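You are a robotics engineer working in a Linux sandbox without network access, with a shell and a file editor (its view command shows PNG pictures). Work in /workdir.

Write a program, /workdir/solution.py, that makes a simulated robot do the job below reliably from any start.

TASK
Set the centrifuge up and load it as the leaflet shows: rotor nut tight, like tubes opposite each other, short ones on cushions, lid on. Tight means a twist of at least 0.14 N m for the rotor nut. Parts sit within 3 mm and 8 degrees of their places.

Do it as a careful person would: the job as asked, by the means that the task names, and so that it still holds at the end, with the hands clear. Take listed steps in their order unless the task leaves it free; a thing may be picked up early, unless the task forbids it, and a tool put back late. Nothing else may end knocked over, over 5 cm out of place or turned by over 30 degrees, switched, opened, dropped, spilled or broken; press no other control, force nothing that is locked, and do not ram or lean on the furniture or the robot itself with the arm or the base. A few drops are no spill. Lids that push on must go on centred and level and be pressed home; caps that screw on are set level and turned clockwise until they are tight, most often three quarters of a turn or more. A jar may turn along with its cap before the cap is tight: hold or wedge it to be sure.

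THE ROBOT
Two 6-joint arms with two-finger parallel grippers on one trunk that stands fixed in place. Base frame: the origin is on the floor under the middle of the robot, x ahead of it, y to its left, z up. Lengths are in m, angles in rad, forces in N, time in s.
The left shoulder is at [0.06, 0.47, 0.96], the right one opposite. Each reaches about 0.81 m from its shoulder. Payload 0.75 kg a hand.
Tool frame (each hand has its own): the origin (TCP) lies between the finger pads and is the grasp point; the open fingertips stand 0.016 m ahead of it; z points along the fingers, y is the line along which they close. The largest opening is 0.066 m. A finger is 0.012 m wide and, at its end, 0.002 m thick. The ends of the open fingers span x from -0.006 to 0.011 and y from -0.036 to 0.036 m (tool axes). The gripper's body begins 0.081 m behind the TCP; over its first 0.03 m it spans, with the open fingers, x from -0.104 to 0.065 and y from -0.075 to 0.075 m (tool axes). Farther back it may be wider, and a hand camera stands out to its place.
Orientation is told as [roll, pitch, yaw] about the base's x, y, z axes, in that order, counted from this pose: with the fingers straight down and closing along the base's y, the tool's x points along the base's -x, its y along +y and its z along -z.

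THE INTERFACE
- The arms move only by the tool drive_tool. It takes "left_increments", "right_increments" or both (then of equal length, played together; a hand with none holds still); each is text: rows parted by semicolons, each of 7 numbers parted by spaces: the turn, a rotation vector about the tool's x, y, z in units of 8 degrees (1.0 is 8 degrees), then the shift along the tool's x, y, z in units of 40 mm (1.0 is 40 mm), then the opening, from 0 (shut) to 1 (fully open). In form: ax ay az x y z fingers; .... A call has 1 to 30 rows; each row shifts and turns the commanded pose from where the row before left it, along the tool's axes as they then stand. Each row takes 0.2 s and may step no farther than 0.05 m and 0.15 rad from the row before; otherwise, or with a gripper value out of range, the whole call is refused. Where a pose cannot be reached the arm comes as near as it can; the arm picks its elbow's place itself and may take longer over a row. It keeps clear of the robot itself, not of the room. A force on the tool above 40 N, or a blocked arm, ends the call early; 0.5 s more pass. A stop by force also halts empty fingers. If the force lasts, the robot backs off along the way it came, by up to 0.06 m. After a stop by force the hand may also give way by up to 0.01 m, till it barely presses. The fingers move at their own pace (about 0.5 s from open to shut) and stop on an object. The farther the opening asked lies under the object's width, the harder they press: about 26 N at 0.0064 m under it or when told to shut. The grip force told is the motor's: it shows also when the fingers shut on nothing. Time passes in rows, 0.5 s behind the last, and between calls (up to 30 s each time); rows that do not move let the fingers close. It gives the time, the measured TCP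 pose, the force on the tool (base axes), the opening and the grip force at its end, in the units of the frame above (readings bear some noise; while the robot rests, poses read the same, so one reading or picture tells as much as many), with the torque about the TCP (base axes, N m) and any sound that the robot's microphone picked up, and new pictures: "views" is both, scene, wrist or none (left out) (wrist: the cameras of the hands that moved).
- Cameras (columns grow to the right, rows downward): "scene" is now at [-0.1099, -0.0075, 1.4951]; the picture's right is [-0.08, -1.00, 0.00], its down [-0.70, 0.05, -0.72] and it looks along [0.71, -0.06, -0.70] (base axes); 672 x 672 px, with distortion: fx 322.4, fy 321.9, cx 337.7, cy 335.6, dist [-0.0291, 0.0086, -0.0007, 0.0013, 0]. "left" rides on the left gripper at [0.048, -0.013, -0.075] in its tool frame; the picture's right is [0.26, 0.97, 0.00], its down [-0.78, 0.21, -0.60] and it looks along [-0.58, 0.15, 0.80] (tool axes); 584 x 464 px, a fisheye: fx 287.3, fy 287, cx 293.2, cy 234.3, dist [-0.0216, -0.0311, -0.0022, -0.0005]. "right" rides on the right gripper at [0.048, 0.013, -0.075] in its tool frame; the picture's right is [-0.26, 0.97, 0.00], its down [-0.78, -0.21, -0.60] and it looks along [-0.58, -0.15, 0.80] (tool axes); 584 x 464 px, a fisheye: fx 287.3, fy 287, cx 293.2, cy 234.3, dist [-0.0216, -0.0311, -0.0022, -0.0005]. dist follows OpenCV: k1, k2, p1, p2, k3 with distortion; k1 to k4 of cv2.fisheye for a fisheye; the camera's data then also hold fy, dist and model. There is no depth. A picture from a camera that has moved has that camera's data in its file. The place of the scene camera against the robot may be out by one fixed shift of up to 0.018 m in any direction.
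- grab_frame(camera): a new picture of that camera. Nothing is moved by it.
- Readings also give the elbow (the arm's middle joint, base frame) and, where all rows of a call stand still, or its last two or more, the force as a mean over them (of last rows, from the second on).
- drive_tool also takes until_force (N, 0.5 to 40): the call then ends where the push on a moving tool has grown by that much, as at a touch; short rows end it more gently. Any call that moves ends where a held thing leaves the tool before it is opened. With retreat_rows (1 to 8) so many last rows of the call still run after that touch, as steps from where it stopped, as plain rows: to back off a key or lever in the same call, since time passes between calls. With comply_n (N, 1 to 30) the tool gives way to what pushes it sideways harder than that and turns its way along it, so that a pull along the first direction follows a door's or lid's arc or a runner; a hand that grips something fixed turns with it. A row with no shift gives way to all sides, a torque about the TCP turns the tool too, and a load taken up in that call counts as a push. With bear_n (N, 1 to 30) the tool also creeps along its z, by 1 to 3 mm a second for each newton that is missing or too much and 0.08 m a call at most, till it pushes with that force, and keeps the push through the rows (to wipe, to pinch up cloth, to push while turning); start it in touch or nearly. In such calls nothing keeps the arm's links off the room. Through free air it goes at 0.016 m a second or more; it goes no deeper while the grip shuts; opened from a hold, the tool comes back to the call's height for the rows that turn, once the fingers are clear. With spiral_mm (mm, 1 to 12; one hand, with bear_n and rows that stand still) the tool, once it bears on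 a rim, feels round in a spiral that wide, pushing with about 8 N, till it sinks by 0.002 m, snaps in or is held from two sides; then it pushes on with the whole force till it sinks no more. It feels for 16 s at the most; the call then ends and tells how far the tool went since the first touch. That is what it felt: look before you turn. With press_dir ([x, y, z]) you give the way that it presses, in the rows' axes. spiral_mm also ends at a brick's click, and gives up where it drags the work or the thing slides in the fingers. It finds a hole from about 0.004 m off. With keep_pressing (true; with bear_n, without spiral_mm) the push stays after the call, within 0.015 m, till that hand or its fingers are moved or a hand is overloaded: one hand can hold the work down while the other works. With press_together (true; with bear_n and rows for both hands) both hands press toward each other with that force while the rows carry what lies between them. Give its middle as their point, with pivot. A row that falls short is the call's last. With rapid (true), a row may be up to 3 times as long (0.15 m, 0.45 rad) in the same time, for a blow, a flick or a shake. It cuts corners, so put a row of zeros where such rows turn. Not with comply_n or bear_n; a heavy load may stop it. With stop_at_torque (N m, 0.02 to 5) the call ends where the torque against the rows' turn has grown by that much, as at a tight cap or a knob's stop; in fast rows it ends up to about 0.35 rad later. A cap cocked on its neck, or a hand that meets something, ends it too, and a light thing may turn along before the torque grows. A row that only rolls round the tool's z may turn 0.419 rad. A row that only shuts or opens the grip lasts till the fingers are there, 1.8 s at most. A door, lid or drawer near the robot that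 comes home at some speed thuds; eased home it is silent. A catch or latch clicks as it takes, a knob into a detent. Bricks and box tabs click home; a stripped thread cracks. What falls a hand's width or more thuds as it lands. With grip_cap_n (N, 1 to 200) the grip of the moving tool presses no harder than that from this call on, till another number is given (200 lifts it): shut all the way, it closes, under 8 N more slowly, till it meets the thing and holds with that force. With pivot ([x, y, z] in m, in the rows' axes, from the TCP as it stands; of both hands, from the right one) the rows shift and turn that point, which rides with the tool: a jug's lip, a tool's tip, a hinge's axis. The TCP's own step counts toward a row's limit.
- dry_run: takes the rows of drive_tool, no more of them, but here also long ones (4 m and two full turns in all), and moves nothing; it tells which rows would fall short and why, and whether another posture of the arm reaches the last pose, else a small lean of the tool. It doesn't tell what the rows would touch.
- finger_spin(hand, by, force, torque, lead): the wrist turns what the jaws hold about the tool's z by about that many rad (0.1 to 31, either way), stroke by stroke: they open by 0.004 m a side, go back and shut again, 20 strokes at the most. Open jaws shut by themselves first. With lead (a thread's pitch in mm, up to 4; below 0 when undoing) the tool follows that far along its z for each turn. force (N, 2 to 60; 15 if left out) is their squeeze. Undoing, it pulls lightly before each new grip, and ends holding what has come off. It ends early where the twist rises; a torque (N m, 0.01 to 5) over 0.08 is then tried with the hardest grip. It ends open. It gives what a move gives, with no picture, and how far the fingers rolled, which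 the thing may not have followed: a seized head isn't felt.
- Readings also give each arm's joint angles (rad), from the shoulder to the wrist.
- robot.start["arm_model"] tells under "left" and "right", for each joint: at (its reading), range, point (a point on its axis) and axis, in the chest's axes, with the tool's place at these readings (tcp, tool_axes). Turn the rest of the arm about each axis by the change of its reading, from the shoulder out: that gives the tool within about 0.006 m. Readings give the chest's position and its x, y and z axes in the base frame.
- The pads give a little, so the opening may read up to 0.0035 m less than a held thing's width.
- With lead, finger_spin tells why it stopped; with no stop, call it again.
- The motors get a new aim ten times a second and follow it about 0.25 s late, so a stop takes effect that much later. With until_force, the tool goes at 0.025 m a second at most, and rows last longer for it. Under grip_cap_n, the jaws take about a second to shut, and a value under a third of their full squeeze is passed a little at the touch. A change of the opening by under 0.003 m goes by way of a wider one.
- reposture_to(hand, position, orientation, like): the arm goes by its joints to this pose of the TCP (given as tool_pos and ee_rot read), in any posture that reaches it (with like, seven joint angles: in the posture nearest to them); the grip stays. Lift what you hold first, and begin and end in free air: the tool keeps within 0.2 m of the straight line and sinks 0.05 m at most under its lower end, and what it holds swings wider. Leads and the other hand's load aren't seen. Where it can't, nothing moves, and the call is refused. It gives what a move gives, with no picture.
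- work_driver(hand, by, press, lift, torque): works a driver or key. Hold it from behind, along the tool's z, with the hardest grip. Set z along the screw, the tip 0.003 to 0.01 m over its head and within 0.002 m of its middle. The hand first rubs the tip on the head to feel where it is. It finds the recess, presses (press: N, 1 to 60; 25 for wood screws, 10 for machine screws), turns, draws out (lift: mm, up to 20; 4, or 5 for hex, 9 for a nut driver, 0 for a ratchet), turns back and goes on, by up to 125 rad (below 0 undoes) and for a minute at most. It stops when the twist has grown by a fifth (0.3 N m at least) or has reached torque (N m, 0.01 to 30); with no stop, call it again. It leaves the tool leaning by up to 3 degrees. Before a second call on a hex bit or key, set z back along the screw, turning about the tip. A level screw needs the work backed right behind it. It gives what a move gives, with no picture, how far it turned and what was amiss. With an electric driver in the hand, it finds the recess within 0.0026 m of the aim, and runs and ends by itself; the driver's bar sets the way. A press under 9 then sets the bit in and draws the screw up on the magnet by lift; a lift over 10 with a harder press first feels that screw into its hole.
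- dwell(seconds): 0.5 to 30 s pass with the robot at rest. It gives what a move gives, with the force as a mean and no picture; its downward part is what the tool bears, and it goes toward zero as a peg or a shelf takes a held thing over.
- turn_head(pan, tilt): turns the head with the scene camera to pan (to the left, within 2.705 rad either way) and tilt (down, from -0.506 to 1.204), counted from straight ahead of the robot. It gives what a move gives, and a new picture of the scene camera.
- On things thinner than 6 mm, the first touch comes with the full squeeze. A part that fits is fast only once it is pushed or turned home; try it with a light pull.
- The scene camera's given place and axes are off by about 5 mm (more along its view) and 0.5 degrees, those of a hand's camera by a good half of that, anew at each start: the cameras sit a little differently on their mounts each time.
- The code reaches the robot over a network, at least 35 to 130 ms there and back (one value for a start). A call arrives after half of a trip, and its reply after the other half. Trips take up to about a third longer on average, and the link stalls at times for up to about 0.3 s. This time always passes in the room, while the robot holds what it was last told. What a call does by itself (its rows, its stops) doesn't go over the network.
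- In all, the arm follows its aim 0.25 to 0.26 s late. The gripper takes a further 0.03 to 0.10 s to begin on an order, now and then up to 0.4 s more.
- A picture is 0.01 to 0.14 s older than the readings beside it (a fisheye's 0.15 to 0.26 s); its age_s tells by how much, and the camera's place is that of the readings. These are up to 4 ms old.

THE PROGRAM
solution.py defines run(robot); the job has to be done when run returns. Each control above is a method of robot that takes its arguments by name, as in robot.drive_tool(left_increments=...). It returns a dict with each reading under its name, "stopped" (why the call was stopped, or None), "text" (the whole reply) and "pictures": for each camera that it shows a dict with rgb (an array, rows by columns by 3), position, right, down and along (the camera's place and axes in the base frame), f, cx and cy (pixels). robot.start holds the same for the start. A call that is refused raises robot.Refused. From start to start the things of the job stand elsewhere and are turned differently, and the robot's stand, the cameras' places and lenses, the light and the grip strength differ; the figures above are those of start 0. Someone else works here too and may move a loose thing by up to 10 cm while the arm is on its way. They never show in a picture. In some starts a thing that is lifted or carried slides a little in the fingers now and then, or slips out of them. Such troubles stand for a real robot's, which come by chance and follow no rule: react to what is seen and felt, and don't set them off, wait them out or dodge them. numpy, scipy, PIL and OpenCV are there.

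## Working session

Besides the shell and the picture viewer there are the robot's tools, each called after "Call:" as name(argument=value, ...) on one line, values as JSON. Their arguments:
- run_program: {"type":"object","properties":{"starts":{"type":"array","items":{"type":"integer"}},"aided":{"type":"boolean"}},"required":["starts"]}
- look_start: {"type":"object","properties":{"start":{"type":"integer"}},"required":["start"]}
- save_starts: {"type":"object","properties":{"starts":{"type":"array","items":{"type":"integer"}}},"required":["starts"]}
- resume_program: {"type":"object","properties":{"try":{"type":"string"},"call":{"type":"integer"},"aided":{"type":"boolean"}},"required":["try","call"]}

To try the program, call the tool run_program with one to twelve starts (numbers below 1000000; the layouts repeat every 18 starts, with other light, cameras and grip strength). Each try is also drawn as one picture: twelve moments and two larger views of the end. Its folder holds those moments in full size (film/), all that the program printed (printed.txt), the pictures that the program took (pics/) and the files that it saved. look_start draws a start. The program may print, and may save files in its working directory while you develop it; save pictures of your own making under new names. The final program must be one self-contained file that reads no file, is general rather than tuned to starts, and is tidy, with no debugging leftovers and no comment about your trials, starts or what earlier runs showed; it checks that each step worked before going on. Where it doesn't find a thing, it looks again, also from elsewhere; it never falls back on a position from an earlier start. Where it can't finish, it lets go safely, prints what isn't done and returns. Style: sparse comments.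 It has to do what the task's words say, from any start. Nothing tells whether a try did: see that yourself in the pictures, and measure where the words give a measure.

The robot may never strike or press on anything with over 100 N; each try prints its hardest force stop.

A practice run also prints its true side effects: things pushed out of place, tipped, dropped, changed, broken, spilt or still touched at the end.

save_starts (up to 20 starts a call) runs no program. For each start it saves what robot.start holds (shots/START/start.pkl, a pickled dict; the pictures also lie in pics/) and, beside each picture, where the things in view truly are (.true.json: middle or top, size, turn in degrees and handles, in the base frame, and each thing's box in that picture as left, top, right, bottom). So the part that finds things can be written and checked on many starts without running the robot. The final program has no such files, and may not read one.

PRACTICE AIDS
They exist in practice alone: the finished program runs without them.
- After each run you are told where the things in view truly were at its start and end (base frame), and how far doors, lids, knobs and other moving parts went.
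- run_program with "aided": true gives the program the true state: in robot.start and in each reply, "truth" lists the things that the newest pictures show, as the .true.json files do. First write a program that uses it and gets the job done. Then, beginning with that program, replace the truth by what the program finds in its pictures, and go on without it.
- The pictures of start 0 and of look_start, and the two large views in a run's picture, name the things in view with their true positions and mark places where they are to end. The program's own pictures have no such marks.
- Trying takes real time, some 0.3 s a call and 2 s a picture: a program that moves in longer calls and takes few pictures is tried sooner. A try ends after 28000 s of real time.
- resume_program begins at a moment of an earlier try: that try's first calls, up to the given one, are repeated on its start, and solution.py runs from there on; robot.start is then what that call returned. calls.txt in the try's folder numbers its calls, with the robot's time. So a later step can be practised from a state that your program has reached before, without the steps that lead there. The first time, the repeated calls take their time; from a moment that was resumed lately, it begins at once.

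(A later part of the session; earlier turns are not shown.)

```bash
cd /workdir && ls && cat mk.sh && wc -l src/* && cat src/p9_job*
```

```text
__pycache__
dev
lg.sh
mk.sh
pics
runs
shots
solution.py
src
src_030
src_031
src_032
src_033
src_034
src_035
src_036
src_037
src_038
src_old1
src_old2
src_old3
start0
v
#!/bin/bash
cd /workdir; cat src/p*.py dev/dbg.py dev/rec.py $@ > solution.py; python3 -m py_compile solution.py && python3 -m pyflakes solution.py 2>/dev/null | head
   147 src/p1_geom.py
   276 src/p2_vision.py
   252 src/p3_things.py
   211 src/p4_arm.py
   206 src/p5_bench.py
   351 src/p6_plan.py
   315 src/p7_see.py
   327 src/p8_job.py
   382 src/p9_job.py
  2467 total


# ---------------------------------------------------------------- getting at parts that are shut in

class Mover(Handler):
    def purchase(self, arm, way, reach):
        """Where the shut fingers go down to push the centrifuge one way, and where they then meet it."""
        bench, spindle, P = self.bench, pos(self.bench.machine.T), hand_points(arm.side, 0)
        toward, (out, aside, depth) = way, (0.03, 0.05, 0.024)
        for rotor in bench.all(ROTOR, True):
            # With the rotor in the bowl, there is room only beside its nearer flats, and in front of the casing.
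            ways = (rotor.T @ rz(TURNS[2::4]) if way[0] < 0 else bench.machine.T @ rz(TURNS[::6]))[:, :3, 0]
            toward = ways[np.argmax(ways @ way)]
            face = ((carry(bench.machine.T, BODY_CORNERS) - spindle) @ toward).min()
            out, aside, depth = (0.074, 0.043, 0.009) if way[0] < 0 else (face - 0.016, 0.08, 0.012)
        side = np.cross(toward, UP) * np.sign(toward[0]) * MIRROR[arm.side]
        turn, tilt, roll = np.array(list(itertools.product(TURNS, np.arange(5, 60, 5) * DEG, TURNS))).T
        T = move(spindle + (LEDGE - depth) * UP + out * toward + aside * side) @ aim(turn, tilt) @ rz(roll) @ move(-PAD)
        across = ((carry(T, P) - spindle) @ side).min(1)
        extra = (strain(arm.joints(move((reach + 0.035) * way) @ T)) + 20 * (axis(T) @ way - 0.2) ** 2 + tilt
                 + 600 * np.maximum(0.031 - across, 0))
        cost = self.planner.cost(arm, [T, move(0.012 * UP) @ T], 0, extra=extra)
        T, free = T[cost.argmin()], np.arange(0, 0.06, MM)[:, None] * way
        note('slide', arm.side, round(cost.min(), 1), six(T), arm.joints(T).round(2))  #D
        if cost.min() > 5 * EASY:
            raise Trouble('the %s hand cannot shift the centrifuge' % arm.side)
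        touching = [machine_gap(carry(inv(bench.machine.T) @ move(step) @ T, P)).min() < 0 for step in free]
        return arm, T, move(free[np.argmax(touching)]) @ T

    def slide(self, by):
        """Shifts the centrifuge over the table with the shut fingers of both hands."""
        machine, way, reach = self.bench.machine, unit(by), norm(by) + 0.009
        starts = [self.purchase(arm, way, reach) for arm in self.arms]
        for arm, T, _ in starts:
            arm.fix, self.watcher = np.eye(4), None
            self.travel(arm, arm.joints(move(0.09 * UP) @ T), 0)
        for arm, T, touch in starts:
            arm.glide(move(0.09 * UP) @ T, T)
            arm.glide(touch)
            note('   in', six(inv(arm.pose()) @ touch), arm.force)  #D

        def gone():
            return np.mean([(pos(arm.pose()) - pos(touch)) @ way for arm, _, touch in starts])

        def push(arm, touch, ahead):
            above = arm.pose()[2, 3] - touch[2, 3]
            rise = np.clip(0.5 * MM * (arm.force[2] - 5), -above, 2 * MM)
            note('   push', round(gone() / MM), ((pos(arm.pose()) - pos(touch)) / MM).round(), arm.force)  #D
            return norm(arm.force) < 29 and arm.nudge(move(ahead * way + (above + rise) * UP) @ touch, 0.6)

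        for _ in range(50):
            ahead = min(gone() + 0.008, reach + 0.002)
            if gone() > reach or any(push(arm, touch, ahead) for arm, _, touch in starts):
                break
        shift = (gone() - 0.007) * way
        for arm in self.arms:
            arm.slacken()
        for arm, T, touch in starts:
            back = move(pos(T) - pos(touch) - 0.003 * way) @ arm.pose()
            arm.glide(back, move(0.08 * UP) @ back)
        self.relocate(self.nearest(pos(machine.T)), move(shift) @ machine.T)

    def in_place(self):
        return norm(pos(self.bench.machine.T) - self.origin) < 0.041

    def put_back(self):
        """Pushes the centrifuge back toward its place, but not so far as to meet what stands behind it."""
        short = iter((0.018, 0.026, 0.033, 0.033))
        self.persist(lambda: self.slide(self.origin - [next(short), 0, 0] - pos(self.bench.machine.T)), self.in_place, 4)

    def make_room(self):
        """Draws the centrifuge forward off parts that are shut in behind it. Returns whether it was moved."""
        machine, planner = self.bench.machine, self.planner
        start, shift = pos(machine.T), planner.room_needed(self.arms)

        def to_go():
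            x, y, _ = start + shift - pos(machine.T)
            return np.array([x, np.clip(y, 1.5 * x, -1.5 * x), 0])

        def freed(part):
            back = self.origin - pos(machine.T)
            return planner.shut_in(self.arms, part, back) and planner.access(self.arms, part, 0 * back) < planner.access(self.arms, part, back) - 1

        with contextlib.suppress(Trouble):
            self.persist(lambda: self.slide(to_go()), lambda: to_go()[0] > -0.008, 3)
        moved = norm(pos(machine.T) - start) > 0.005
        if moved and not self.in_place():
            with contextlib.suppress(Trouble, Missing):
                self.clear_away(freed)
            with contextlib.suppress(Trouble):
                self.put_back()
        return moved

    def take_tray(self, arm, i, hold):
        """Grips a tray by one of its cups."""
        trays, arm.fix, self.watcher = self.bench.trays, np.eye(4), None
        self.travel(arm, arm.joints(standoff(trays[i] @ hold)), HOLDER.opening)
        for rise, reach in ((0.04, 0.016), (0.025, 0)):
            self.spot_tray(arm.look(), i, reach)
            arm.glide(move(rise * UP) @ trays[i] @ hold)
        arm.settle(trays[i] @ hold, spread(1.5, 1))
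        arm.jaws(0)
        note('  cup grip %.1f' % (arm.opening / MM), six(inv(arm.pose() @ move(PAD)) @ trays[i] @ hold @ move(PAD)), six(hold), arm.q)  #D
        if abs(arm.opening - 2 * HOLDER.grip_radius) > 6 * MM:
            raise Trouble('the fingers missed the cup')

    def leave_tray(self, arm, i, hold):
        arm.slacken()
        T = arm.pose() @ inv(hold)
        note('  leave', six(T), arm.force, '%.1f' % (arm.opening / MM))  #D
        self.bench.trays[i] = level(T)
        arm.jaws(HOLDER.opening)
        self.lift(arm, 0.03 * UP)
        for view in self.look_at(arm, pos(self.bench.trays[i] @ HOLDERS).mean(0), 0.25):
            self.spot_tray(view, i, 0.024)

    def drag(self, arm, i, goal):
        """Drags a tray till its cups are near their places in a pose."""
        def step():
            hold = self.planner.dragging(arm, i, goal)
            self.take_tray(arm, i, hold)
            arm.glide(goal @ hold, speed=0.25)
            arm.settle(goal @ hold, spread(2, 3))
            self.leave_tray(arm, i, hold)

        self.persist(step, lambda: norm((pos(goal @ HOLDERS) - pos(self.bench.trays[i] @ HOLDERS))[:, :2].mean(0)) < 0.015, 4)

    def square_up(self, arm, i, goal, outward):
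        """A tray swings round the cup that it is dragged by: pushes its other end back into line."""
        trays, corner = self.bench.trays, np.array([-0.1, outward * TRAY_HALF[1], 0])

        def step():
            arm.fix, self.watcher = np.eye(4), None
            hold = move(corner + [0, outward * 2 * MM, 4 * MM]) @ aim(0, 0) @ move(0, 0, -FINGER[0, 0])
            beside = move(0, outward * 0.01, 0) @ hold
            self.travel(arm, arm.joints(standoff(trays[i] @ beside)), 0)
            self.spot_tray(arm.look(), i, 0.008)
            T = trays[i] @ beside
            arm.glide(move(0.02 * UP) @ T)
            arm.settle(T, spread(3, 1.5))
            arm.glide(move((pos(goal @ hold) - pos(T)) * [1, 1, 0]) @ T, speed=0.25)
            note('  pushed', six(inv(goal @ hold) @ arm.pose()), arm.force)  #D
            trays[i] = goal
            self.lift(arm, outward * 0.005 * goal[:3, 1] + 0.02 * UP)
            for view in self.look_at(arm, pos(goal), 0.28):
                self.spot_tray(view, i, 0.032)

        self.persist(step, lambda: (carry(inv(goal) @ trays[i], corner) - corner)[1] * outward < 0.025, 2)

    def tip(self, arm, i, outward):
        """Rolls a tray over its outer edge, shakes it, and rolls it back."""
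        cost, hold = self.planner.tipping(arm, i, self.bench.trays[i], outward)
        note('tip', round(cost, 1))  #D
        if cost > HOPELESS:
            raise Trouble('the tray cannot be tipped')
        self.take_tray(arm, i, hold)
        path = arm.joints(tipped(self.bench.trays[i], outward, TIPPING) @ hold)
        for k in range(0, 15, 3):  #D
            arm.follow(path[k:k + 3], 0.5); note('  tipping', k, six(inv(arm.pose(path[k + 2])) @ arm.pose()), arm.force, arm.torque, '%.1f' % (arm.opening / MM)); self.overview(); arm.look(); note(dev_truth('cushion'))  #D
        if not arm.follow(path[-1:], 0.5):  #R if not arm.follow(path, 0.5):
            arm.send([arm.order + path[-2] - path[-1], arm.order] * 4 + [arm.order] * 3)
        self.overview(); arm.look(); note(dev_truth('cushion'))  #D
        arm.follow(path[norm(path - arm.q).argmin()::-1], 0.5)
        self.leave_tray(arm, i, hold)

    def tip_out(self, cushion):
        """The fingers do not fit into a cup: draws its tray aside, tips the cushion out and puts the tray back."""
        bench, i, planner = self.bench, cushion.tray, self.planner
        home = level(bench.trays[i])
        arm, outward = self.nearest(pos(home)), np.sign(home[1, 1] * (home[1, 3] - bench.machine.T[1, 3]))
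        places = home @ move(0, outward * np.array([0.03, 0.06, 0.09, 0.12]), 0)
        costs = [planner.tipping(arm, i, T, outward)[0] + 60 * norm(pos(T) - pos(home)) for T in places]
        note('tip out', np.round(costs, 1))  #D
        if min(costs) > HOPELESS:
            raise Missing('the cushion is out of reach in a cup')
        aside = places[np.argmin(costs)]

        def swept(points, radius=0.03):
            x, y, _ = carry(inv(home), points).T
            return (abs(x) < TRAY_HALF[0] + 0.03 + radius) & (y * outward > -TRAY_HALF[1] - radius)

        planner.barred, usual = swept, planner.barred
        try:
            self.clear_away(lambda part: part.tray is None and swept(part.middle(), part.kind.radius), True)
            cushion.T = aside @ move(0, outward * 0.22, 0) @ move(pos(HOLDERS).mean(0))
            bench.forget(cushion)
            self.drag(arm, i, aside)
            self.tip(arm, i, outward)
        finally:
            planner.barred = usual
            self.drag(arm, i, home)
            self.square_up(arm, i, home, outward)
        snapshot(self)  #D


# ---------------------------------------------------------------- the job

class Job(Mover):
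    def __init__(self, robot):
        super().__init__(robot)
        self.rotor, self.sleeves = None, []
        self.steps = [('finding the things', self.survey), ('making room', self.make_room), ('damper ring', self.fit_ring),
                      ('rotor', self.fit_rotor), ('rotor nut', self.fit_nut), ('sleeves', self.fit_sleeves),
                      ('cushions', self.fit_cushions), ('tubes', self.fit_tubes), ('lid', self.fit_lid),
                      ('centrifuge back in its place', self.put_back)]

    def fill(self, *seats):
        """Brings a part to each seat, easiest first."""
        def step():
            empty = [seat for seat in seats if not seat.part]
            for kind in (k for k in KINDS if any(seat.kind is k for seat in empty)):
                self.hunt(kind)
            options = self.planner.next_moves(self.arms, empty)
            cost, _, part, _ = min(options, key=first)
            if part.tray is not None:
                self.tip_out(part)
            elif cost < EASY + 3 or not self.make_room():
                self.bring(*self.planner.choose(options))

        self.persist(step, lambda: all(seat.part for seat in seats), 3 * len(seats) + 7)
        return [seat.part for seat in seats]

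    def tighten(self, nut, rotor):
        """Runs the nut down the stud, stroke by stroke, till it takes well over the twist that is asked for."""
        spindle = pos(self.bench.machine.T)
        arm, grip_point = self.nearest(spindle), move(PAD)
        x, y, _ = spindle - SHOULDER[arm.side]
        width, height = 2 * NUT.grip_radius, rotor.T[2, 3] + HUB_TOP + 0.0125

        def pads(angle, rise=0.0):
            return move(*spindle[:2], height + rise) @ aim(np.arctan2(y, x) + angle, 25 * DEG)

        def swing(angles, speed, rise=0.0):
            arm.follow(arm.joints(pads(angles, rise) @ inv(grip_point)), speed)

        def resistance():
            return -(arm.torque @ axis(arm.pose())) / np.cos(25 * DEG)

        def state(tag):  #D
            T = inv(pads(0)) @ arm.pose() @ grip_point  #D
            note(tag, ((pos(arm.pose() @ grip_point) - pos(pads(0))) / MM).round(1), '%.1f' % (wrap(heading(arm.pose()) - heading(pads(0))) / DEG), arm.force, arm.torque, '%.2f' % resistance(), '%.1f' % (arm.opening / MM))  #D

        arc = np.arange(70, -71, -10) * DEG
        arc = arc[self.planner.cost(arm, [pads(arc) @ inv(grip_point)], width + GAPE, [nut]) < EASY - 2]
        note('arc', arm.side, (arc / DEG).round())  #D
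        self.watch(arm.twin, arm.joints(pads(arc) @ inv(grip_point)))
        self.travel(arm, arm.joints(pads(arc[len(arc) // 2], 0.06) @ inv(grip_point)), width + GAPE)
        arm.glide(pads(arc[len(arc) // 2], 0.03) @ inv(grip_point))
        self.sight(arm)
        arm.glide(pads(arc[0], 0.03) @ inv(grip_point))
        free = []
        for _ in range(60):
            arm.settle(pads(arc[0]) @ inv(grip_point), spread(4, 1.5))
            arm.jaws(width - 0.0047)
            state('gripped')  #D
            if arm.opening < width - 0.004:
                raise Trouble('the fingers missed the rotor nut')
            swing(arc[1:], 1.5)
            state('turned')  #D
            free.append(resistance())
            drift = norm((pos(arm.pose() @ grip_point) - spindle)[:2])
            arm.jaws(width + GAPE)
            if free[-1] > np.median(free) + 0.12 or drift > 3.5 * MM or len(free) % 10 == 0:
                middle = len(arc) // 3
                swing(arc[:middle - 1 if middle else None:-1][1:], 2, 0.004)
                arm.settle(pads(arc[middle]) @ inv(grip_point), spread(4, 1))
                arm.jaws(0)
                for angle in arc[middle] - np.arange(1, 9) * 3 * DEG:
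                    swing(np.array([angle]), 1)
                    state('proof')  #D
                    if resistance() > min(np.median(free), 0.1) + 0.22:
                        arm.slacken()
                        arm.jaws(width + GAPE)
                        self.lift(arm, 0.025 * UP)
                        return arm
                arm.jaws(width + GAPE)
                swing(arc[middle + 2::-1], 2, 0.004)
            else:
                swing(arc[-2::-1], 2, 0.004)
        raise Trouble('the rotor nut did not get tight')

    def fasten(self, nut, rotor):
        views = self.sight(self.tighten(nut, rotor))
        home = rotor.T @ move(0, 0, HUB_TOP)
        T = search(views, NUT.outline, home, grid(0, 0, 0, 0, 0, steps(0.01, MM)))
        T, matched = fit(views, NUT.outline, T, spread(1, 1))  #R T, _ = fit(views, NUT.outline, T, spread(1, 1))
        for v in views: show('nut', v, NUT.outline, T)  #D
        note('nut %.2f' % matched, six(inv(home) @ T))  #D
        nut.T = home @ move(0, 0, pos(inv(home) @ T)[2])
        snapshot(self)  #D

    def press(self, lid):
        """Presses the lid home by its knob."""
        knob = carry(lid.T, [0, 0, LID.length])
        arm = self.nearest(knob)
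        x, y, _ = knob - SHOULDER[arm.side]
        T = move(knob) @ aim(np.arctan2(y, x), 20 * DEG) @ move(-0.0037, 0, -0.016)
        postures = arm.joints(move(0, 0, np.array([0.04, 0, 0.06])) @ T)
        self.watch(arm.twin, postures)
        self.travel(arm, postures[0], 0)
        self.sight(arm)
        arm.glide(move(0, 0, 0.01) @ T)
        arm.settle(move(0, 0, 0.002) @ T, spread(3, 1.5))
        arm.bear(-UP, 12)
        note('pressed', six(inv(T) @ arm.pose()), arm.force)  #D
        self.lift(arm, 0.03 * UP)
        return arm

    def fit_ring(self):
        seat = Seat(RING, self.bench.machine, move(0, 0, BASE_TOP), (STUD_TOP - BASE_TOP, SHAFT_TOP - BASE_TOP), 0.002, 0.02)
        try:
            self.fill(seat)
        except Missing:
            # The ring is low enough to hide under the rotor's skirt.
            self.hunt(ROTOR)
            spot = self.bench.all(ROTOR)[0].middle()
            self.clear_away(lambda part: part.kind is ROTOR and norm(part.middle() - spot) < 0.11)
            self.fill(seat)

    def fit_rotor(self):
        rims = STUD_TOP - ROTOR_FOOT, SHAFT_TOP - ROTOR_FOOT
        self.rotor, = self.fill(Seat(ROTOR, self.bench.machine, move(0, 0, ROTOR_FOOT) @ rz(ROTOR_TURN), rims, 0.002, 0.025))

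    def fit_nut(self):
        rotor = self.rotor
        nut, = self.fill(Seat(NUT, rotor, move(0, 0, HUB_TOP + 0.0072), (0.009,), -0.003, 0.0045))
        self.persist(lambda: self.fasten(nut, rotor), lambda: pos(inv(rotor.T) @ nut.T)[2] < HUB_TOP + 0.003, 3)

    def fit_sleeves(self):
        holes = rz(np.arange(6) * 60 * DEG) @ MOUTH @ move(0, 0, -0.058)
        self.sleeves = self.fill(*(Seat(SLEEVE, self.rotor, hole, (0.058,), 0.008, 0.03, 0.058) for hole in holes))

    def fit_cushions(self):
        """Cushions go into two opposite sleeves, which from then on count as the first and the fourth."""
        seats = [Seat(CUSHION, sleeve, move(0, 0, 0.002), (0.064,), 0.055, 0.059, 0.064) for sleeve in self.sleeves]
        self.persist(lambda: self.hunt(CUSHION), lambda: not self.bench.lacks(CUSHION), 3)
        k = self.planner.easiest_pair(self.arms, seats)
        self.fill(*seats[k::3])
        self.sleeves = self.sleeves[k:] + self.sleeves[:k]

    def fit_tubes(self):
        self.fill(*(Seat(kind, sleeve, move(0, 0, 0.085 - kind.length), (kind.length - 0.019,), 0.008, kind.length - 0.044, kind.length - 0.019)
                    for kind, sleeve in zip(TUBES * 2, self.sleeves)))

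    def fit_lid(self):
        seat = Seat(LID, self.bench.machine, move(0, 0, DECK - 0.008), (0.008,), -0.003, 0.005)

        def step():
            lid, = self.fill(seat)
            seat.part, lid.seated = None, False
            self.inspect(self.press(lid), seat, lid)
            seat.part, lid.seated = lid, True

        self.persist(step, lambda: seat.part, 3)

    def work(self):
        while self.steps:
            self.steps[0][1]()
            self.steps.pop(0)
            snapshot(self)  #D

    def finish(self):
        """Puts down whatever is still held and takes the hands away."""
        def away():
            return [arm for arm in self.arms if abs(arm.q - self.home(arm)).max() > 0.2]

        if self.bench.machine.T is not None:
            self.persist(lambda: self.park(away()[0]), lambda: not away(), 5)


def run(robot):
    robot = Recorder(robot)  #D
    job = restore(robot) or Job(robot)  #R job = Job(robot)
    for stage in (job.work, job.finish):
        try:
            stage()
        except Done: break  #D
        except Exception as trouble:
            print('Stopped:', trouble)
            note('STOPPED', __import__('traceback').format_exc())  #D
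    print('Not done: ' + ', '.join(name for name, _ in job.steps) if job.steps else 'The centrifuge is set up and loaded.')
    finish(robot)  #D
```

```bash
cd /workdir && ls runs | tail -15 && grep -n -i -E "slide|pull|shift|room|push|purchase|overhang" runs/038_start115/log.txt | head -60
```

```text
037_start84
037_start86
037_start87
038_start114
038_start115
038_start117
038_start119
038_start121
038_start124
038_start72
038_start73
038_start75
038_start82
038_start84
038_start87
33: 58  265 room ['slee'] 67 0,0:15.7 -20,0:5.0 -> [-20.   0.   0.]
34: 58  266 slide left 3.6 [140.4 -81.   14.3 410.2  69.2 820.1] [0.77 0.65 1.47 0.35 0.79 2.62]
35: 58  267 slide right 3.7 [-134.8  -77.8   -8.9  411.4  -45.4  819.7] [0.75 0.73 1.36 0.46 0.92 2.59]
38: 64  309    push -2 [ 0. -2.  1.] [ 4.4 -4.5 -0.7]
39: 65  310    push 0 [3. 1. 5.] [ 7.8  6.7 -0.3]
40: 66  311    push 2 [-2. -1.  4.] [ 8.9 -7.8  0.3]
41: 67  312    push 4 [-2.  1.  7.] [10.   7.1  0.8]
42: 68  313    push 5 [-6. -1.  7.] [10.7 -9.1 -0.2]
43: 69  314    push 6 [-4.  0.  9.] [12.5  9.5 -0.2]
44: 70  316    push 7 [-8. -0.  9.] [ 13.3 -11.    1. ]
45: 71  320    push 9 [-7. -0. 13.] [16.1 10.7  0.6]
46: 72  321    push 12 [-13.  -0.  12.] [12.3 -8.7  2.5]
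47: 73  323    push 15 [-13.  -1.  14.] [13.1  9.4  1.8]
48: 74  325    push 17 [-18.  -0.  14.] [11.8 -9.1  0.2]
49: 75  327    push 20 [-18.  -0.  15.] [15.6  7.6  2.6]
50: 76  329    push 23 [-24.  -1.  14.] [14.7 -8.3  3.8]
51: 77  330    push 26 [-24.   0.  16.] [13.6  7.6  2.4]
782:745 2782 room ['gree'] 50 0,0:105.0 -20,0:87.2 -38,0:39.1 -50,0:20.1 -20,28:64.0 -38,28:37.3 -50,28:20.5 -> [-50.5   0.    0. ]
783:745 2782 slide left 10.3 [  19.6 -148.6   43.3  360.7   63.6  832.5] [0.69 0.65 1.56 0.85 0.99 0.43]
784:745 2783 slide right 10.7 [-142.2   38.1   37.9  351.5  -34.4  836.3] [ 0.75  0.68  1.49  0.81  1.   -2.33]
787:753 2849    push 0 [-1.  0.  1.] [-2.8  2.2  0.8]
788:754 2853    push 1 [ 0. -1. -1.] [-4.1 -3.6  0.5]
789:755 2857    push 2 [-3. -1.  1.] [ 9.8 -5.  -3.5]
790:756 2861    push 2 [-2. -0.  0.] [11.7  5.8 -4.7]
791:757 2866    push 3 [-4. -1.  2.] [12.9 -6.7 -4.1]
792:758 2873    push 4 [-4. -1.  2.] [12.3  7.7 -3.4]
793:759 2878    push 6 [-6.  0.  3.] [13.7 -8.7 -4.2]
794:760 2884    push 7 [-7. -1.  3.] [15.2  7.2 -4. ]
795:761 2889    push 8 [-8.  1.  4.] [19.1 -9.1 -2.2]
796:762 2895    push 8 [-7. -1.  3.] [16.4  4.1  3. ]
797:763 2899    push 10 [-10.   1.   4.] [16.8 -5.9 11.2]
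798:764 2905    push 16 [-16.  -1.   5.] [12.2  3.8  0.6]
799:765 2910    push 17 [-18.   2.   5.] [19.7 -7.4 -3.2]
800:766 2915    push 17 [-17.  -0.   5.] [13.9 -3.2 10.4]
801:767 2921    push 23 [-23.   2.   6.] [15.5 -3.5  0.9]
802:768 2929    push 29 [-29.   1.   7.] [13.6  4.3 -0.8]
803:769 2935    push 31 [-31.   1.   7.] [16.2  0.5  4.1]
804:770 2942    push 36 [-35.   2.   6.] [ 9.2  2.1 -0.2]
805:771 2949    push 39 [-39.   1.   7.] [16.6  0.2  2.5]
806:772 2956    push 43 [-43.   2.   6.] [13.3  4.4  2.3]
807:773 2968    push 48 [-49.  -0.   8.] [19.4 -0.6  2.7]
808:774 2978    push 54 [-53.   2.   6.] [12.3  3.1  2.3]
809:775 2998    push 58 [-59.  -1.   8.] [17.2 -2.9  4. ]
810:776 3011    push 62 [-61.   1.   6.] [12.2  3.7  2.4]
```

```bash
cd /workdir && sed -n 28,62p runs/038_start115/log.txt | cut -c1-220; echo ......; sed -n 765,850p runs/038_start115/log.txt | grep -v " push " | cut -c1-240; grep -n "def room_needed" -A45 src/p6_plan.py; grep -n "def front" -A14 src/p5_bench.py; grep -n -E "OVERHANG|BODY_" src/p3_things.py
```

```text
 58  262 found green tube 21 [   0.     0.     0.   667.9 -281.6  739.9] [6.85 0.93]
 58  265 found cushion 21 [  0.7   0.2  -0.  631.1 298.5 741. ] [7.21 1.  ]
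 58  265 found cushion 21 [  0.7   0.1   0.  645.2 380.9 740.8] [6.32 1.  ]
 58  265 machine [  0.    0.   -2.1 442.   12.2 740. ] [array([ 0. ,  1.7, -0.6]), array([-0. , -1.7, -0.9])]
 58  265 snapshot 265
 58  265 room ['slee'] 67 0,0:15.7 -20,0:5.0 -> [-20.   0.   0.]
 58  266 slide left 3.6 [140.4 -81.   14.3 410.2  69.2 820.1] [0.77 0.65 1.47 0.35 0.79 2.62]
 58  267 slide right 3.7 [-134.8  -77.8   -8.9  411.4  -45.4  819.7] [0.75 0.73 1.36 0.46 0.92 2.59]
 62  301    in [ 0.1 -0.2  0.1 -1.9 -0.2 -0.1] [ 4.5 -5.1 -0.4]
 64  309    in [ 0.4 -0.9  0.4 -4.3 -1.   4.6] [8.4 5.8 1. ]
 64  309    push -2 [ 0. -2.  1.] [ 4.4 -4.5 -0.7]
 65  310    push 0 [3. 1. 5.] [ 7.8  6.7 -0.3]
 66  311    push 2 [-2. -1.  4.] [ 8.9 -7.8  0.3]
 67  312    push 4 [-2.  1.  7.] [10.   7.1  0.8]
 68  313    push 5 [-6. -1.  7.] [10.7 -9.1 -0.2]
 69  314    push 6 [-4.  0.  9.] [12.5  9.5 -0.2]
 70  316    push 7 [-8. -0.  9.] [ 13.3 -11.    1. ]
 71  320    push 9 [-7. -0. 13.] [16.1 10.7  0.6]
 72  321    push 12 [-13.  -0.  12.] [12.3 -8.7  2.5]
 73  323    push 15 [-13.  -1.  14.] [13.1  9.4  1.8]
 74  325    push 17 [-18.  -0.  14.] [11.8 -9.1  0.2]
 75  327    push 20 [-18.  -0.  15.] [15.6  7.6  2.6]
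 76  329    push 23 [-24.  -1.  14.] [14.7 -8.3  3.8]
 77  330    push 26 [-24.   0.  16.] [13.6  7.6  2.4]
 85  353 relocate 1.0 [  0.1  -0.1  -0.7 -15.8  -1.7  -0.1]
 85  353 snapshot 354
 85  353 options damper ring [0.26 0.35 0.74] [(np.float64(0.8), 'l', 'damper ring', [0.426, 0.011, 0.782])]
 88  371 far damper ring left 0.93 0.97 74 [  0.4   1.1   0.  255.6 352.  740. ] [-1.2  1.  -1.4]
 88  371   grip 0.9 [-173.3  -22.8   30.5    6.6   -0.    19.3] [ 0.38  0.36  2.36  0.3   0.73 -2.78]
 90  381   near 0.84 74 [1.4 1.  0.8] [  1.5  -1.5   0.1 257.  352.9 740.8]
 90  381    settle [  0.1  -0.3  -0.2 -10.4   0.1 -23.3] [ 2.  -1.3  1.7]
 91  383    settle [  0.4  -0.4   0.1  -6.4  -1.8 -11.9] [-0.1  0.6  2.4]
 92  384    settle [-0.  -0.1 -0.1 -0.4 -0.  -1.2] [-1.5  0.5  2.3]
 93  386   shut 34.8 [ 0.1 -0.1 -0.1 -1.5 -1.2  1.9]
 94  389 place damper ring 0.1 [ 0.87  0.64  1.25  0.11  0.87 -0.3 ]
......
725 2716 options green tube [ 0.66 -0.07  0.74] [(np.float64(2.1), 'r', 'green tube', [0.365, -0.021, 0.797])]
727 2723 far green tube right 0.85 0.94 71 [  0.    0.    0.  657.4 -69.5 740. ] [ 1.4  0.6 -0.6]
727 2723   grip 2.0 [  52.4 -126.5  -21.7   43.1    0.    50.9] [ 0.54  1.1   0.79  0.33  0.52 -0.47]
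729 2732   near 0.82 71 [-0.9 -0.8  0.7] [  0.   -0.    0.  656.5 -70.3 740.7]
729 2732    settle [  0.1  -0.5  -0.1 -24.5   1.7 -21.6] [1.3 1.5 1.4]
730 2733    settle [  0.   -0.2  -0.  -14.9  -0.9 -14.6] [-3.3 -1.5  0.2]
731 2735    settle [-0.   0.4  0.1 -5.2  0.7 -6.5] [-5.7 -3.1  0.6]
732 2736    settle [-0.2  0.3 -0.1 -1.5 -0.6 -1.3] [-8.  -4.6  2.6]
733 2737    settle [ 0.2 -0.3 -0.2 -2.6  0.2 -0.1] [ 8.2  4.1 -1.9]
734 2738    settle [-0.  -0.1 -0.2  0.2 -0.7  0.4] [ 6.9  4.1 -2.3]
735 2740   shut 14.8 [-0.1 -0.  -0.2 -0.8  1.5 -0.3]
736 2743 place green tube 0.1 [ 0.83  0.73  1.    0.28  1.14 -0.15]
738 2750 LETTING GO green tube [ -0.8   9.6   6.2 547.2 -22.2 920.7]
741 2762 TROUBLE the green tube slipped out of the fingers
745 2779   slope 0.51 0.53 [-22.7  75.1  27.8 559.6 -37.6 739.4]
745 2779 found green tube 2 [-24.8  87.5  24.8 557.9 -36.7 751.8] [1.29 0.51]
745 2781 options green tube [ 0.56 -0.04  0.75] [(np.float64(164.7), 'l', 'green tube', [0.365, -0.021, 0.797]), (inf, None, 'green tube', None), (inf, None, 'green tube', None), (np.float64(84.6), 'r', 'green tube', [0.331, -0.469, 0.74])]
745 2782 room ['gree'] 50 0,0:105.0 -20,0:87.2 -38,0:39.1 -50,0:20.1 -20,28:64.0 -38,28:37.3 -50,28:20.5 -> [-50.5   0.    0. ]
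745 2782 slide left 10.3 [  19.6 -148.6   43.3  360.7   63.6  832.5] [0.69 0.65 1.56 0.85 0.99 0.43]
745 2783 slide right 10.7 [-142.2   38.1   37.9  351.5  -34.4  836.3] [ 0.75  0.68  1.49  0.81  1.   -2.33]
751 2837    in [ 0.   0.1 -0.1 -0.9 -1.4  1.1] [-3.2  3.1  1.5]
753 2849    in [ 0.  -0.  -0.2 -0.9 -0.8  0.3] [-3.7 -4.4  1.8]
784 3070 relocate 1.0 [  1.7  -1.4   1.4 -60.5  -1.1   1.4]
784 3072 options clear [(inf, None, 'green tube', None), (inf, None, 'green tube', None)]
784 3072 TROUBLE no hand can get at the green tube
789 3093   slope 0.66 0.70 [-24.6  89.7  23.9 557.1 -36.7 752.6]
789 3093 found green tube 2 [-24.3  87.6  24.3 557.  -36.8 750.7] [1.28 0.66]
789 3095 options clear [(inf, None, 'green tube', None), (inf, None, 'green tube', None)]
789 3095 TROUBLE no hand can get at the green tube
793 3108   slope 0.64 0.65 [-21.7  70.5  30.2 561.4 -37.7 734.8]
793 3108 found green tube 2 [-30.4  86.2  30.4 561.7 -42.1 751.1] [1.26 0.64]
793 3110 options clear [(inf, None, 'green tube', None), (inf, None, 'green tube', None)]
793 3110 TROUBLE no hand can get at the green tube
797 3129   slope 0.65 0.68 [-21.5  74.7  28.3 559.9 -36.7 738.9]
799 3142   slope 0.56 0.55 [-23.8  71.9  30.7 562.3 -39.4 736.4]
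811 3188   slope 0.56 0.55 [-23.8  71.9  30.7 562.3 -39.4 736.4]
813 3202   slope 0.56 0.55 [-23.8  71.9  30.7 562.3 -39.4 736.4]
825 3240   slope 0.56 0.55 [-23.8  71.9  30.7 562.3 -39.4 736.4]
827 3248   slope 0.56 0.55 [-23.8  71.9  30.7 562.3 -39.4 736.4]
839 3286 found green tube 23 [-29.2  86.5  29.2 561.5 -41.4 748.7] [3.27 0.56]
839 3288 options clear [(inf, None, 'green tube', None), (inf, None, 'green tube', None)]
839 3288 TROUBLE no hand can get at the green tube
843 3307   slope 0.61 0.67 [-24.   86.4  24.6 557.3 -36.7 751.4]
843 3307 found green tube 2 [-29.   86.6  29.  560.5 -41.4 752.5] [1.24 0.61]
843 3309 options clear [(inf, None, 'green tube', None), (inf, None, 'green tube', None)]
843 3309 TROUBLE no hand can get at the green tube
847 3321   slope 0.55 0.65 [-22.1  74.2  29.1 560.6 -37.  739.9]
847 3321 found green tube 2 [-30.4  86.2  30.4 562.3 -41.2 751.9] [1.24 0.55]
847 3323 options clear [(inf, None, 'green tube', None), (inf, None, 'green tube', None)]
847 3323 TROUBLE no hand can get at the green tube
851 3342   slope 0.54 0.62 [-21.8  73.7  29.2 560.4 -37.  738.1]
853 3349   slope 0.47 0.60 [-21.4  73.6  28.6 560.4 -37.  738.5]
865 3390   slope 0.47 0.60 [-21.4  73.6  28.6 560.4 -37.  738.5]
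867 3403   slope 0.47 0.60 [-21.4  73.6  28.6 560.4 -37.  738.5]
867 3403 end: 867 calls 196 pics, 3403 s, 3314 s waiting
271:    def room_needed(self, arms):
272-        """The shift of the centrifuge that lets a hand get at the parts behind it."""
273-        bench, M, stay = self.bench, self.bench.machine.T, np.zeros(3)
274-        parts = [p for p in bench.parts if self.shut_in(arms, p, stay)]
275-        others = np.array([p.middle() for p in bench.parts if not bench.aboard(p)])
276-        rims = np.vstack([carry(tray, tray_outline(UP)[:, :3]) for tray in bench.trays])
277-        face = np.sort(carry(M, BODY_CORNERS)[:, 0])[:4].mean()
278-        most = max(0, face + OVERHANG - max(TABLE_EDGE, bench.front() - 0.05))
279-        options = [(sum(self.access(arms, p, stay) for p in parts), stay)]
280-        for aside, forth in itertools.product((0, -0.028, 0.028), np.unique(np.minimum([0.02, 0.038, 0.055, 0.07, 0.085, 0.1], most))):
281-            shift = np.array([-forth, aside, 0])
282-            effort = 50 * norm(shift) + bool(aside) + (forth > most - 5 * MM) + 6 * len(bench.all(ROTOR, True))
283-            to_parts, to_trays = (machine_gap(carry(inv(move(shift) @ M), P)).min() for P in (others, rims))
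284-            if effort + (EASY - 1) * len(parts) < min(options, key=first)[0] and to_parts > 0.02 and (to_trays > 0.01 or not aside):
285-                options.append((effort + sum(self.access(arms, p, shift) for p in parts), shift))
286-        note('room', [p.kind.name[:4] for p in parts], round(most / MM), ' '.join('%.0f,%.0f:%.1f' % (*s[:2] / MM, c) for c, s in options), '->', min(options, key=first)[1] / MM)  #D
287-        return min(options, key=first)[1]
288-
289-    def with_tray(self, i, tray):
290-        """A planner for the table with one tray elsewhere or gone, and without the loose parts."""
291-        bench = copy.copy(self.bench)
292-        bench.parts = [p for p in bench.parts if p.seated]
293-        bench.trays = bench.trays[:i] + [tray] * (tray is not None) + bench.trays[i + 1:]
294-        return Planner(bench)
295-
296-    def dragging(self, arm, i, goal):
297-        """The best grip, in a tray's frame, by which to drag it to a pose."""
298-        holds = (HOLDERS[:, None, None] @ grips(HOLDER)[abs(TILTS) < 0.7]).reshape(-1, 4, 4)
299-        cost = sum(self.with_tray(i, T).cost(arm, [T @ holds], HOLDER.opening) for T in (self.bench.trays[i], goal))
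300-        T = self.bench.trays[i] @ holds
301-        return holds[np.argmin(cost + strain(arm.joints(standoff(T))) + 3 * axis(T)[:, 2] + 5 * abs(holds[:, 1, 3]))]
302-
303-    def tipping(self, arm, i, tray, outward):
304-        """The cost and the grip, in a tray's frame, with which it is best tipped over."""
305-        holds = (HOLDERS[0 if outward > 0 else -1] @ grips(HOLDER)).reshape(-1, 4, 4)
306-        stages = tipped(tray, outward, TIPPING)[:, None] @ holds
307-        jumps = np.where(abs(np.diff(arm.joints(stages), axis=0)).max((0, 2)) < 0.7, 0, np.inf)
308-        cost = self.with_tray(i, tray).cost(arm, stages[:1], HOLDER.opening, extra=jumps + strain(arm.joints(standoff(stages[0]))))
309-        cost = self.with_tray(i, None).cost(arm, stages[1:], 2 * HOLDER.grip_radius, extra=cost)
310-        return cost.min(), holds[cost.argmin()]
311-
312-    def apart(self, arm, q, other, other_q):
313-        """The gap between two arms for each of the first one's postures, against all of the other's."""
314-        def cloud(a, joints):
315-            hand = carry(a.pose(joints), hand_points(a.side, a.opening)[::7])
316-            return np.concatenate([hand, a.forearm(joints)], 1), np.repeat([0.01, 0.045], [hand.shape[1], 7])
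53:    def front(self):
54-        """The line that the trays keep to, a little back from the table's edge."""
55-        return max(tray[0, 3] for tray in self.trays) - TRAY_HALF[0]
56-
57-    def off_wall(self, points):
58-        """How far points are from the wall along the right end of the table."""
59-        return points[..., 1] - self.machine.T[1, 3] + HALF_TABLE
60-
61-    def gap(self, points, without=(), limit=0.03):
62-        """How far points are from everything but the table top, up to a limit."""
63-        P = np.reshape(points, (-1, 3))
64-        gap = np.minimum(np.minimum(box_gap(P[:, 0] - 0.17, P[:, 2] - 0.9), self.off_wall(P)), limit)
65-        if self.leaflet is not None:
66-            gap = np.minimum(gap, leaflet_gap(carry(inv(self.leaflet), P)))
67-        low = np.flatnonzero(P[:, 2] < TABLE + 0.165 + limit)
55:BODY_MIDDLE, BODY_HALF, OVERHANG = np.array([-0.025, 0]), np.array([0.145, 0.12]), 0.025
56:BODY_CORNERS = np.array(list(itertools.product(*zip(BODY_MIDDLE - BODY_HALF, BODY_MIDDLE + BODY_HALF), (0, DECK))))
82:    body = box_gap(*(abs(P[:, :2] - BODY_MIDDLE) - BODY_HALF).T, z - DECK)
```

```bash
cd /workdir && tail -70 runs/038_start75/log.txt | cut -c1-240; ls runs/038_start115 runs/038_start115/film
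```

```text
808 3191 room ['gree'] 79 0,0:16.6 -20,0:15.4 -38,0:15.9 -55,0:12.8 -20,28:12.7 -> [-20.  28.   0.]
808 3192 slide left 37.1 [  -0.  -175.7   39.   465.7  -43.9  835.8] [0.79 1.07 0.61 0.36 1.19 0.74]
808 3192 TROUBLE the left hand cannot shift the centrifuge
808 3192 slide left 37.1 [  -0.  -175.7   39.   465.7  -43.9  835.8] [0.79 1.07 0.61 0.36 1.19 0.74]
808 3192 TROUBLE the left hand cannot shift the centrifuge
808 3192 slide left 37.1 [  -0.  -175.7   39.   465.7  -43.9  835.8] [0.79 1.07 0.61 0.36 1.19 0.74]
808 3192 TROUBLE the left hand cannot shift the centrifuge
810 3198 far yellow tube right 0.83 0.84 83 [  17.4   88.8  -17.4  596.4 -289.6  747.9] [ 1.1  0.2 -0. ]
810 3198   grip 1.1 [-121.6    0.  -132.7  -27.9   -0.     8.7] [ 0.32  1.05  0.87 -0.05  1.14 -2.41]
812 3207   near 0.70 82 [ 0.4  0.9 -2.6] [  17.9   88.7  -17.9  596.8 -288.8  745.3]
812 3207    settle [ -0.2  -0.3  -0.   -0.9  -0.6 -31.3] [0.7 0.6 1.3]
813 3208    settle [  0.1   0.2   0.1   3.6   1.  -20. ] [-5.1 -1.7  1.4]
814 3210    settle [ 0.  -0.1  0.   0.3  0.7 -7.5] [-0.6 -0.1  0.9]
815 3211    settle [ 0.2  0.1  0.   0.1 -0.8 -1.4] [-6.2 -2.   2.1]
816 3214   shut 11.2 [-0.5 -0.5 -0.  -1.7  1.8  1.3]
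820 3239    settle [ -0.1   0.4   0.8   3.9  -1.4 -12.7] [ 0.3 -0.1  2.8]
821 3241    settle [ 0.1  0.3 -0.4  2.3  0.4 -6.8] [-2.3  1.7  1.5]
822 3243    settle [-0.  -0.2  0.  -0.1  0.5 -2. ] [-2.3  1.7  1.3]
824 3249 snapshot 3249
828 3261   slope 0.67 0.75 [-106.9   26.7  115.5  369.  -640.6  744.7]
828 3261 found yellow tube 2 [-111.7   27.7  111.7  369.7 -640.5  749.3] [1.24 0.67]
828 3263 options yellow tube [ 0.37 -0.64  0.75] [(np.float64(5.6), 'r', 'yellow tube', [0.392, -0.174, 0.78]), (np.float64(9.8), 'r', 'yellow tube', [0.366, -0.227, 0.841])]
830 3275 far yellow tube right 0.77 0.80 83 [-111.8   27.6  111.8  370.3 -641.6  747.9] [ 0.6 -1.1 -1.4]
830 3275   grip 5.8 [-137.9    0.  -115.7  -70.8   -0.    24.6] [-0.51  0.27  2.49  0.04  0.2  -0.05]
832 3290 far yellow tube right 0.77 0.92 87 [-111.9   27.5  111.9  370.7 -640.9  747.9] [ 0.4  0.7 -0. ]
832 3290   grip 5.8 [-137.9    0.  -115.7  -70.8    0.    24.6] [-0.51  0.27  2.49  0.04  0.2  -0.05]
834 3294   near 0.56 87 [ 1.3 -1.8 -5.2] [-111.6   27.8  111.6  372.  -642.7  742.7]
834 3294    settle [ -0.3   0.3  -0.5  -1.2   1.3 -31.8] [ 0.6 -0.5  2.4]
835 3295    settle [  0.2   0.1   0.3  -2.7  -1.  -18.9] [-1.4  0.5  2.5]
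836 3296    settle [-0.2  0.1 -0.1 -1.1  0.6 -6.5] [-1.2 -0.6  2. ]
837 3297    settle [-0.2 -0.1 -0.3 -1.2  0.6 -3.2] [-5.8  5.8 23.7]
838 3297    settle [ 0.1 -0.2 -0.6 -1.3  0.4 -3.1] [-8.8  6.5 26.9]
839 3298    settle [ 0.2 -0.2 -0.3 -1.3  0.2 -3. ] [-8.7  7.6 32.4]
840 3299    settle [ 0.2 -0.2 -0.3 -1.3  0.2 -3. ] [-11.1   8.7  34. ]
842 3304   shut 14.9 [-0.3  0.2  0.4  1.3 -0.7  3.7]
843 3311 place yellow tube 0.2 [0.38 0.41 1.85 1.43 0.88 1.49]
848 3331   anchor casi right 0.99 104 [ 0.1 -0.4  0.2 -0.1 -0.8 -0.1]
848 3331   anchor casi left 0.89 126 [-0.1 -0.2  0.2  1.  -0.6  0.3]
848 3331   track 0.89 [38, 71] [-0.3 -0.2  0.2  0.  -0.1  0.7] 30.5
848 3331   anchor land right 0.94 132 [-0.1  0.3  0.5 -1.  -1.4  0.4]
848 3331   anchor land left 0.86 145 [ 0.1  0.1  0.  -0.7  0.7 -0.3]
848 3332   held 0.71 [66, 55, 66] [ 0.2  1.3  0.4  0.3 -0.  -5.4] to seat [  -1.4   -0.6 -134.4    4.2    1.8   82.4]
848 3332   host 0.89 [-0.  -0.   0.  -0.3  0.5 -0.3]
848 3332    lower [ 0.  -1.2] [ 4.5  1.3 82.7] [1.  0.4 1.9] 0
849 3334    lower [-0.   0.1] [ 0.3 -1.2 75.9] [-3.2 -2.1  0.4] 0
850 3337    lower [-0.3 -0.1] [-0.5 -0.4 69.6] [1.3 0.5 2.3] 0
851 3339    lower [-0.   0.2] [-0.1  0.5 65.2] [0.9 1.1 1.5] 0
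852 3342    lower [-0.   0.1] [ 0.4 -0.  59.9] [0.6 0.5 1.5] 0
853 3349    lower [-0.1  0.1] [-0.2  0.7 54.9] [0.7 1.  1.9] 0
854 3356    lower [ 0.1 -0.2] [-0.5  0.9 44.7] [-0.1 -0.3  1.2] 0
855 3363    lower [ 0.2 -0.3] [-0.5  0.3 35. ] [0.5 0.  1.6] 0
856 3369    lower [ 0.2 -0. ] [-0.4 -0.4 25.3] [ 0.8 -0.5  1. ] 0
857 3376    lower [0.3 0.1] [ 0.4 -0.3 14.5] [1.3 0.6 1.5] 0
858 3383    lower [ 0.3 -0. ] [ 0.8 -0.3  7.4] [2.  0.  0.9] 0
863 3400   anchor casi right 1.0 146 [ 0.  -0.1 -0.6  0.5  1.2 -0.6]
863 3400   anchor casi left 0.93 121 [-0.2 -0.1 -0.1  0.9 -1.   0.3]
863 3400   track 0.99 [63, 81] [-0.2 -0.3 -1.9 -0.1 -0.   0.8] 30.7
863 3400   anchor land right 0.97 180 [-0.4  0.3 -0.  -1.2 -1.2  0.1]
863 3400   anchor land left 0.9 147 [ 0.1  0.1  0.  -0.9  0.6 -0.4]
863 3400   after 0.82 [16, 34] [-0.5 -0.8 -0.   0.3 -1.4  0.1] [-0.81 -0.73  0.09]
863 3400 snapshot 3401
863 3402 options green tube [ 0.62 -0.27  0.75] [(np.float64(77.1), 'r', 'green tube', [0.52, -0.172, 0.797]), (np.float64(154.9), 'r', 'green tube', [0.366, -0.227, 0.841]), (inf, None, 'green tube', None), (np.float64(10.1), 'r', 'green t
863 3403 room ['gree'] 79 0,0:15.4 -20,0:13.2 -38,0:13.9 -55,0:12.8 -20,28:12.7 -> [-20.  28.   0.]
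863 3403 slide left 38.1 [  -0.  -175.7   39.   468.2  -43.9  835.8] [0.79 1.09 0.58 0.36 1.21 0.74]
863 3403 TROUBLE the left hand cannot shift the centrifuge
863 3403 slide left 38.1 [  -0.  -175.7   39.   468.2  -43.9  835.8] [0.79 1.09 0.58 0.36 1.21 0.74]
863 3403 TROUBLE the left hand cannot shift the centrifuge
863 3403 slide left 38.1 [  -0.  -175.7   39.   468.2  -43.9  835.8] [0.79 1.09 0.58 0.36 1.21 0.74]
863 3403 TROUBLE the left hand cannot shift the centrifuge
863 3403 end: 863 calls 180 pics, 3404 s, 3323 s waiting
runs/038_start115:
calls.pkl
calls.txt
film
film.png
log.txt
pics
printed.txt
show
snap
solution.py

runs/038_start115/film:
00_0s.png
01_41s.png
02_107s.png
03_163s.png
04_231s.png
05_322s.png
06_504s.png
07_701s.png
08_868s.png
09_1015s.png
10_1174s.png
11_1247s.png
```

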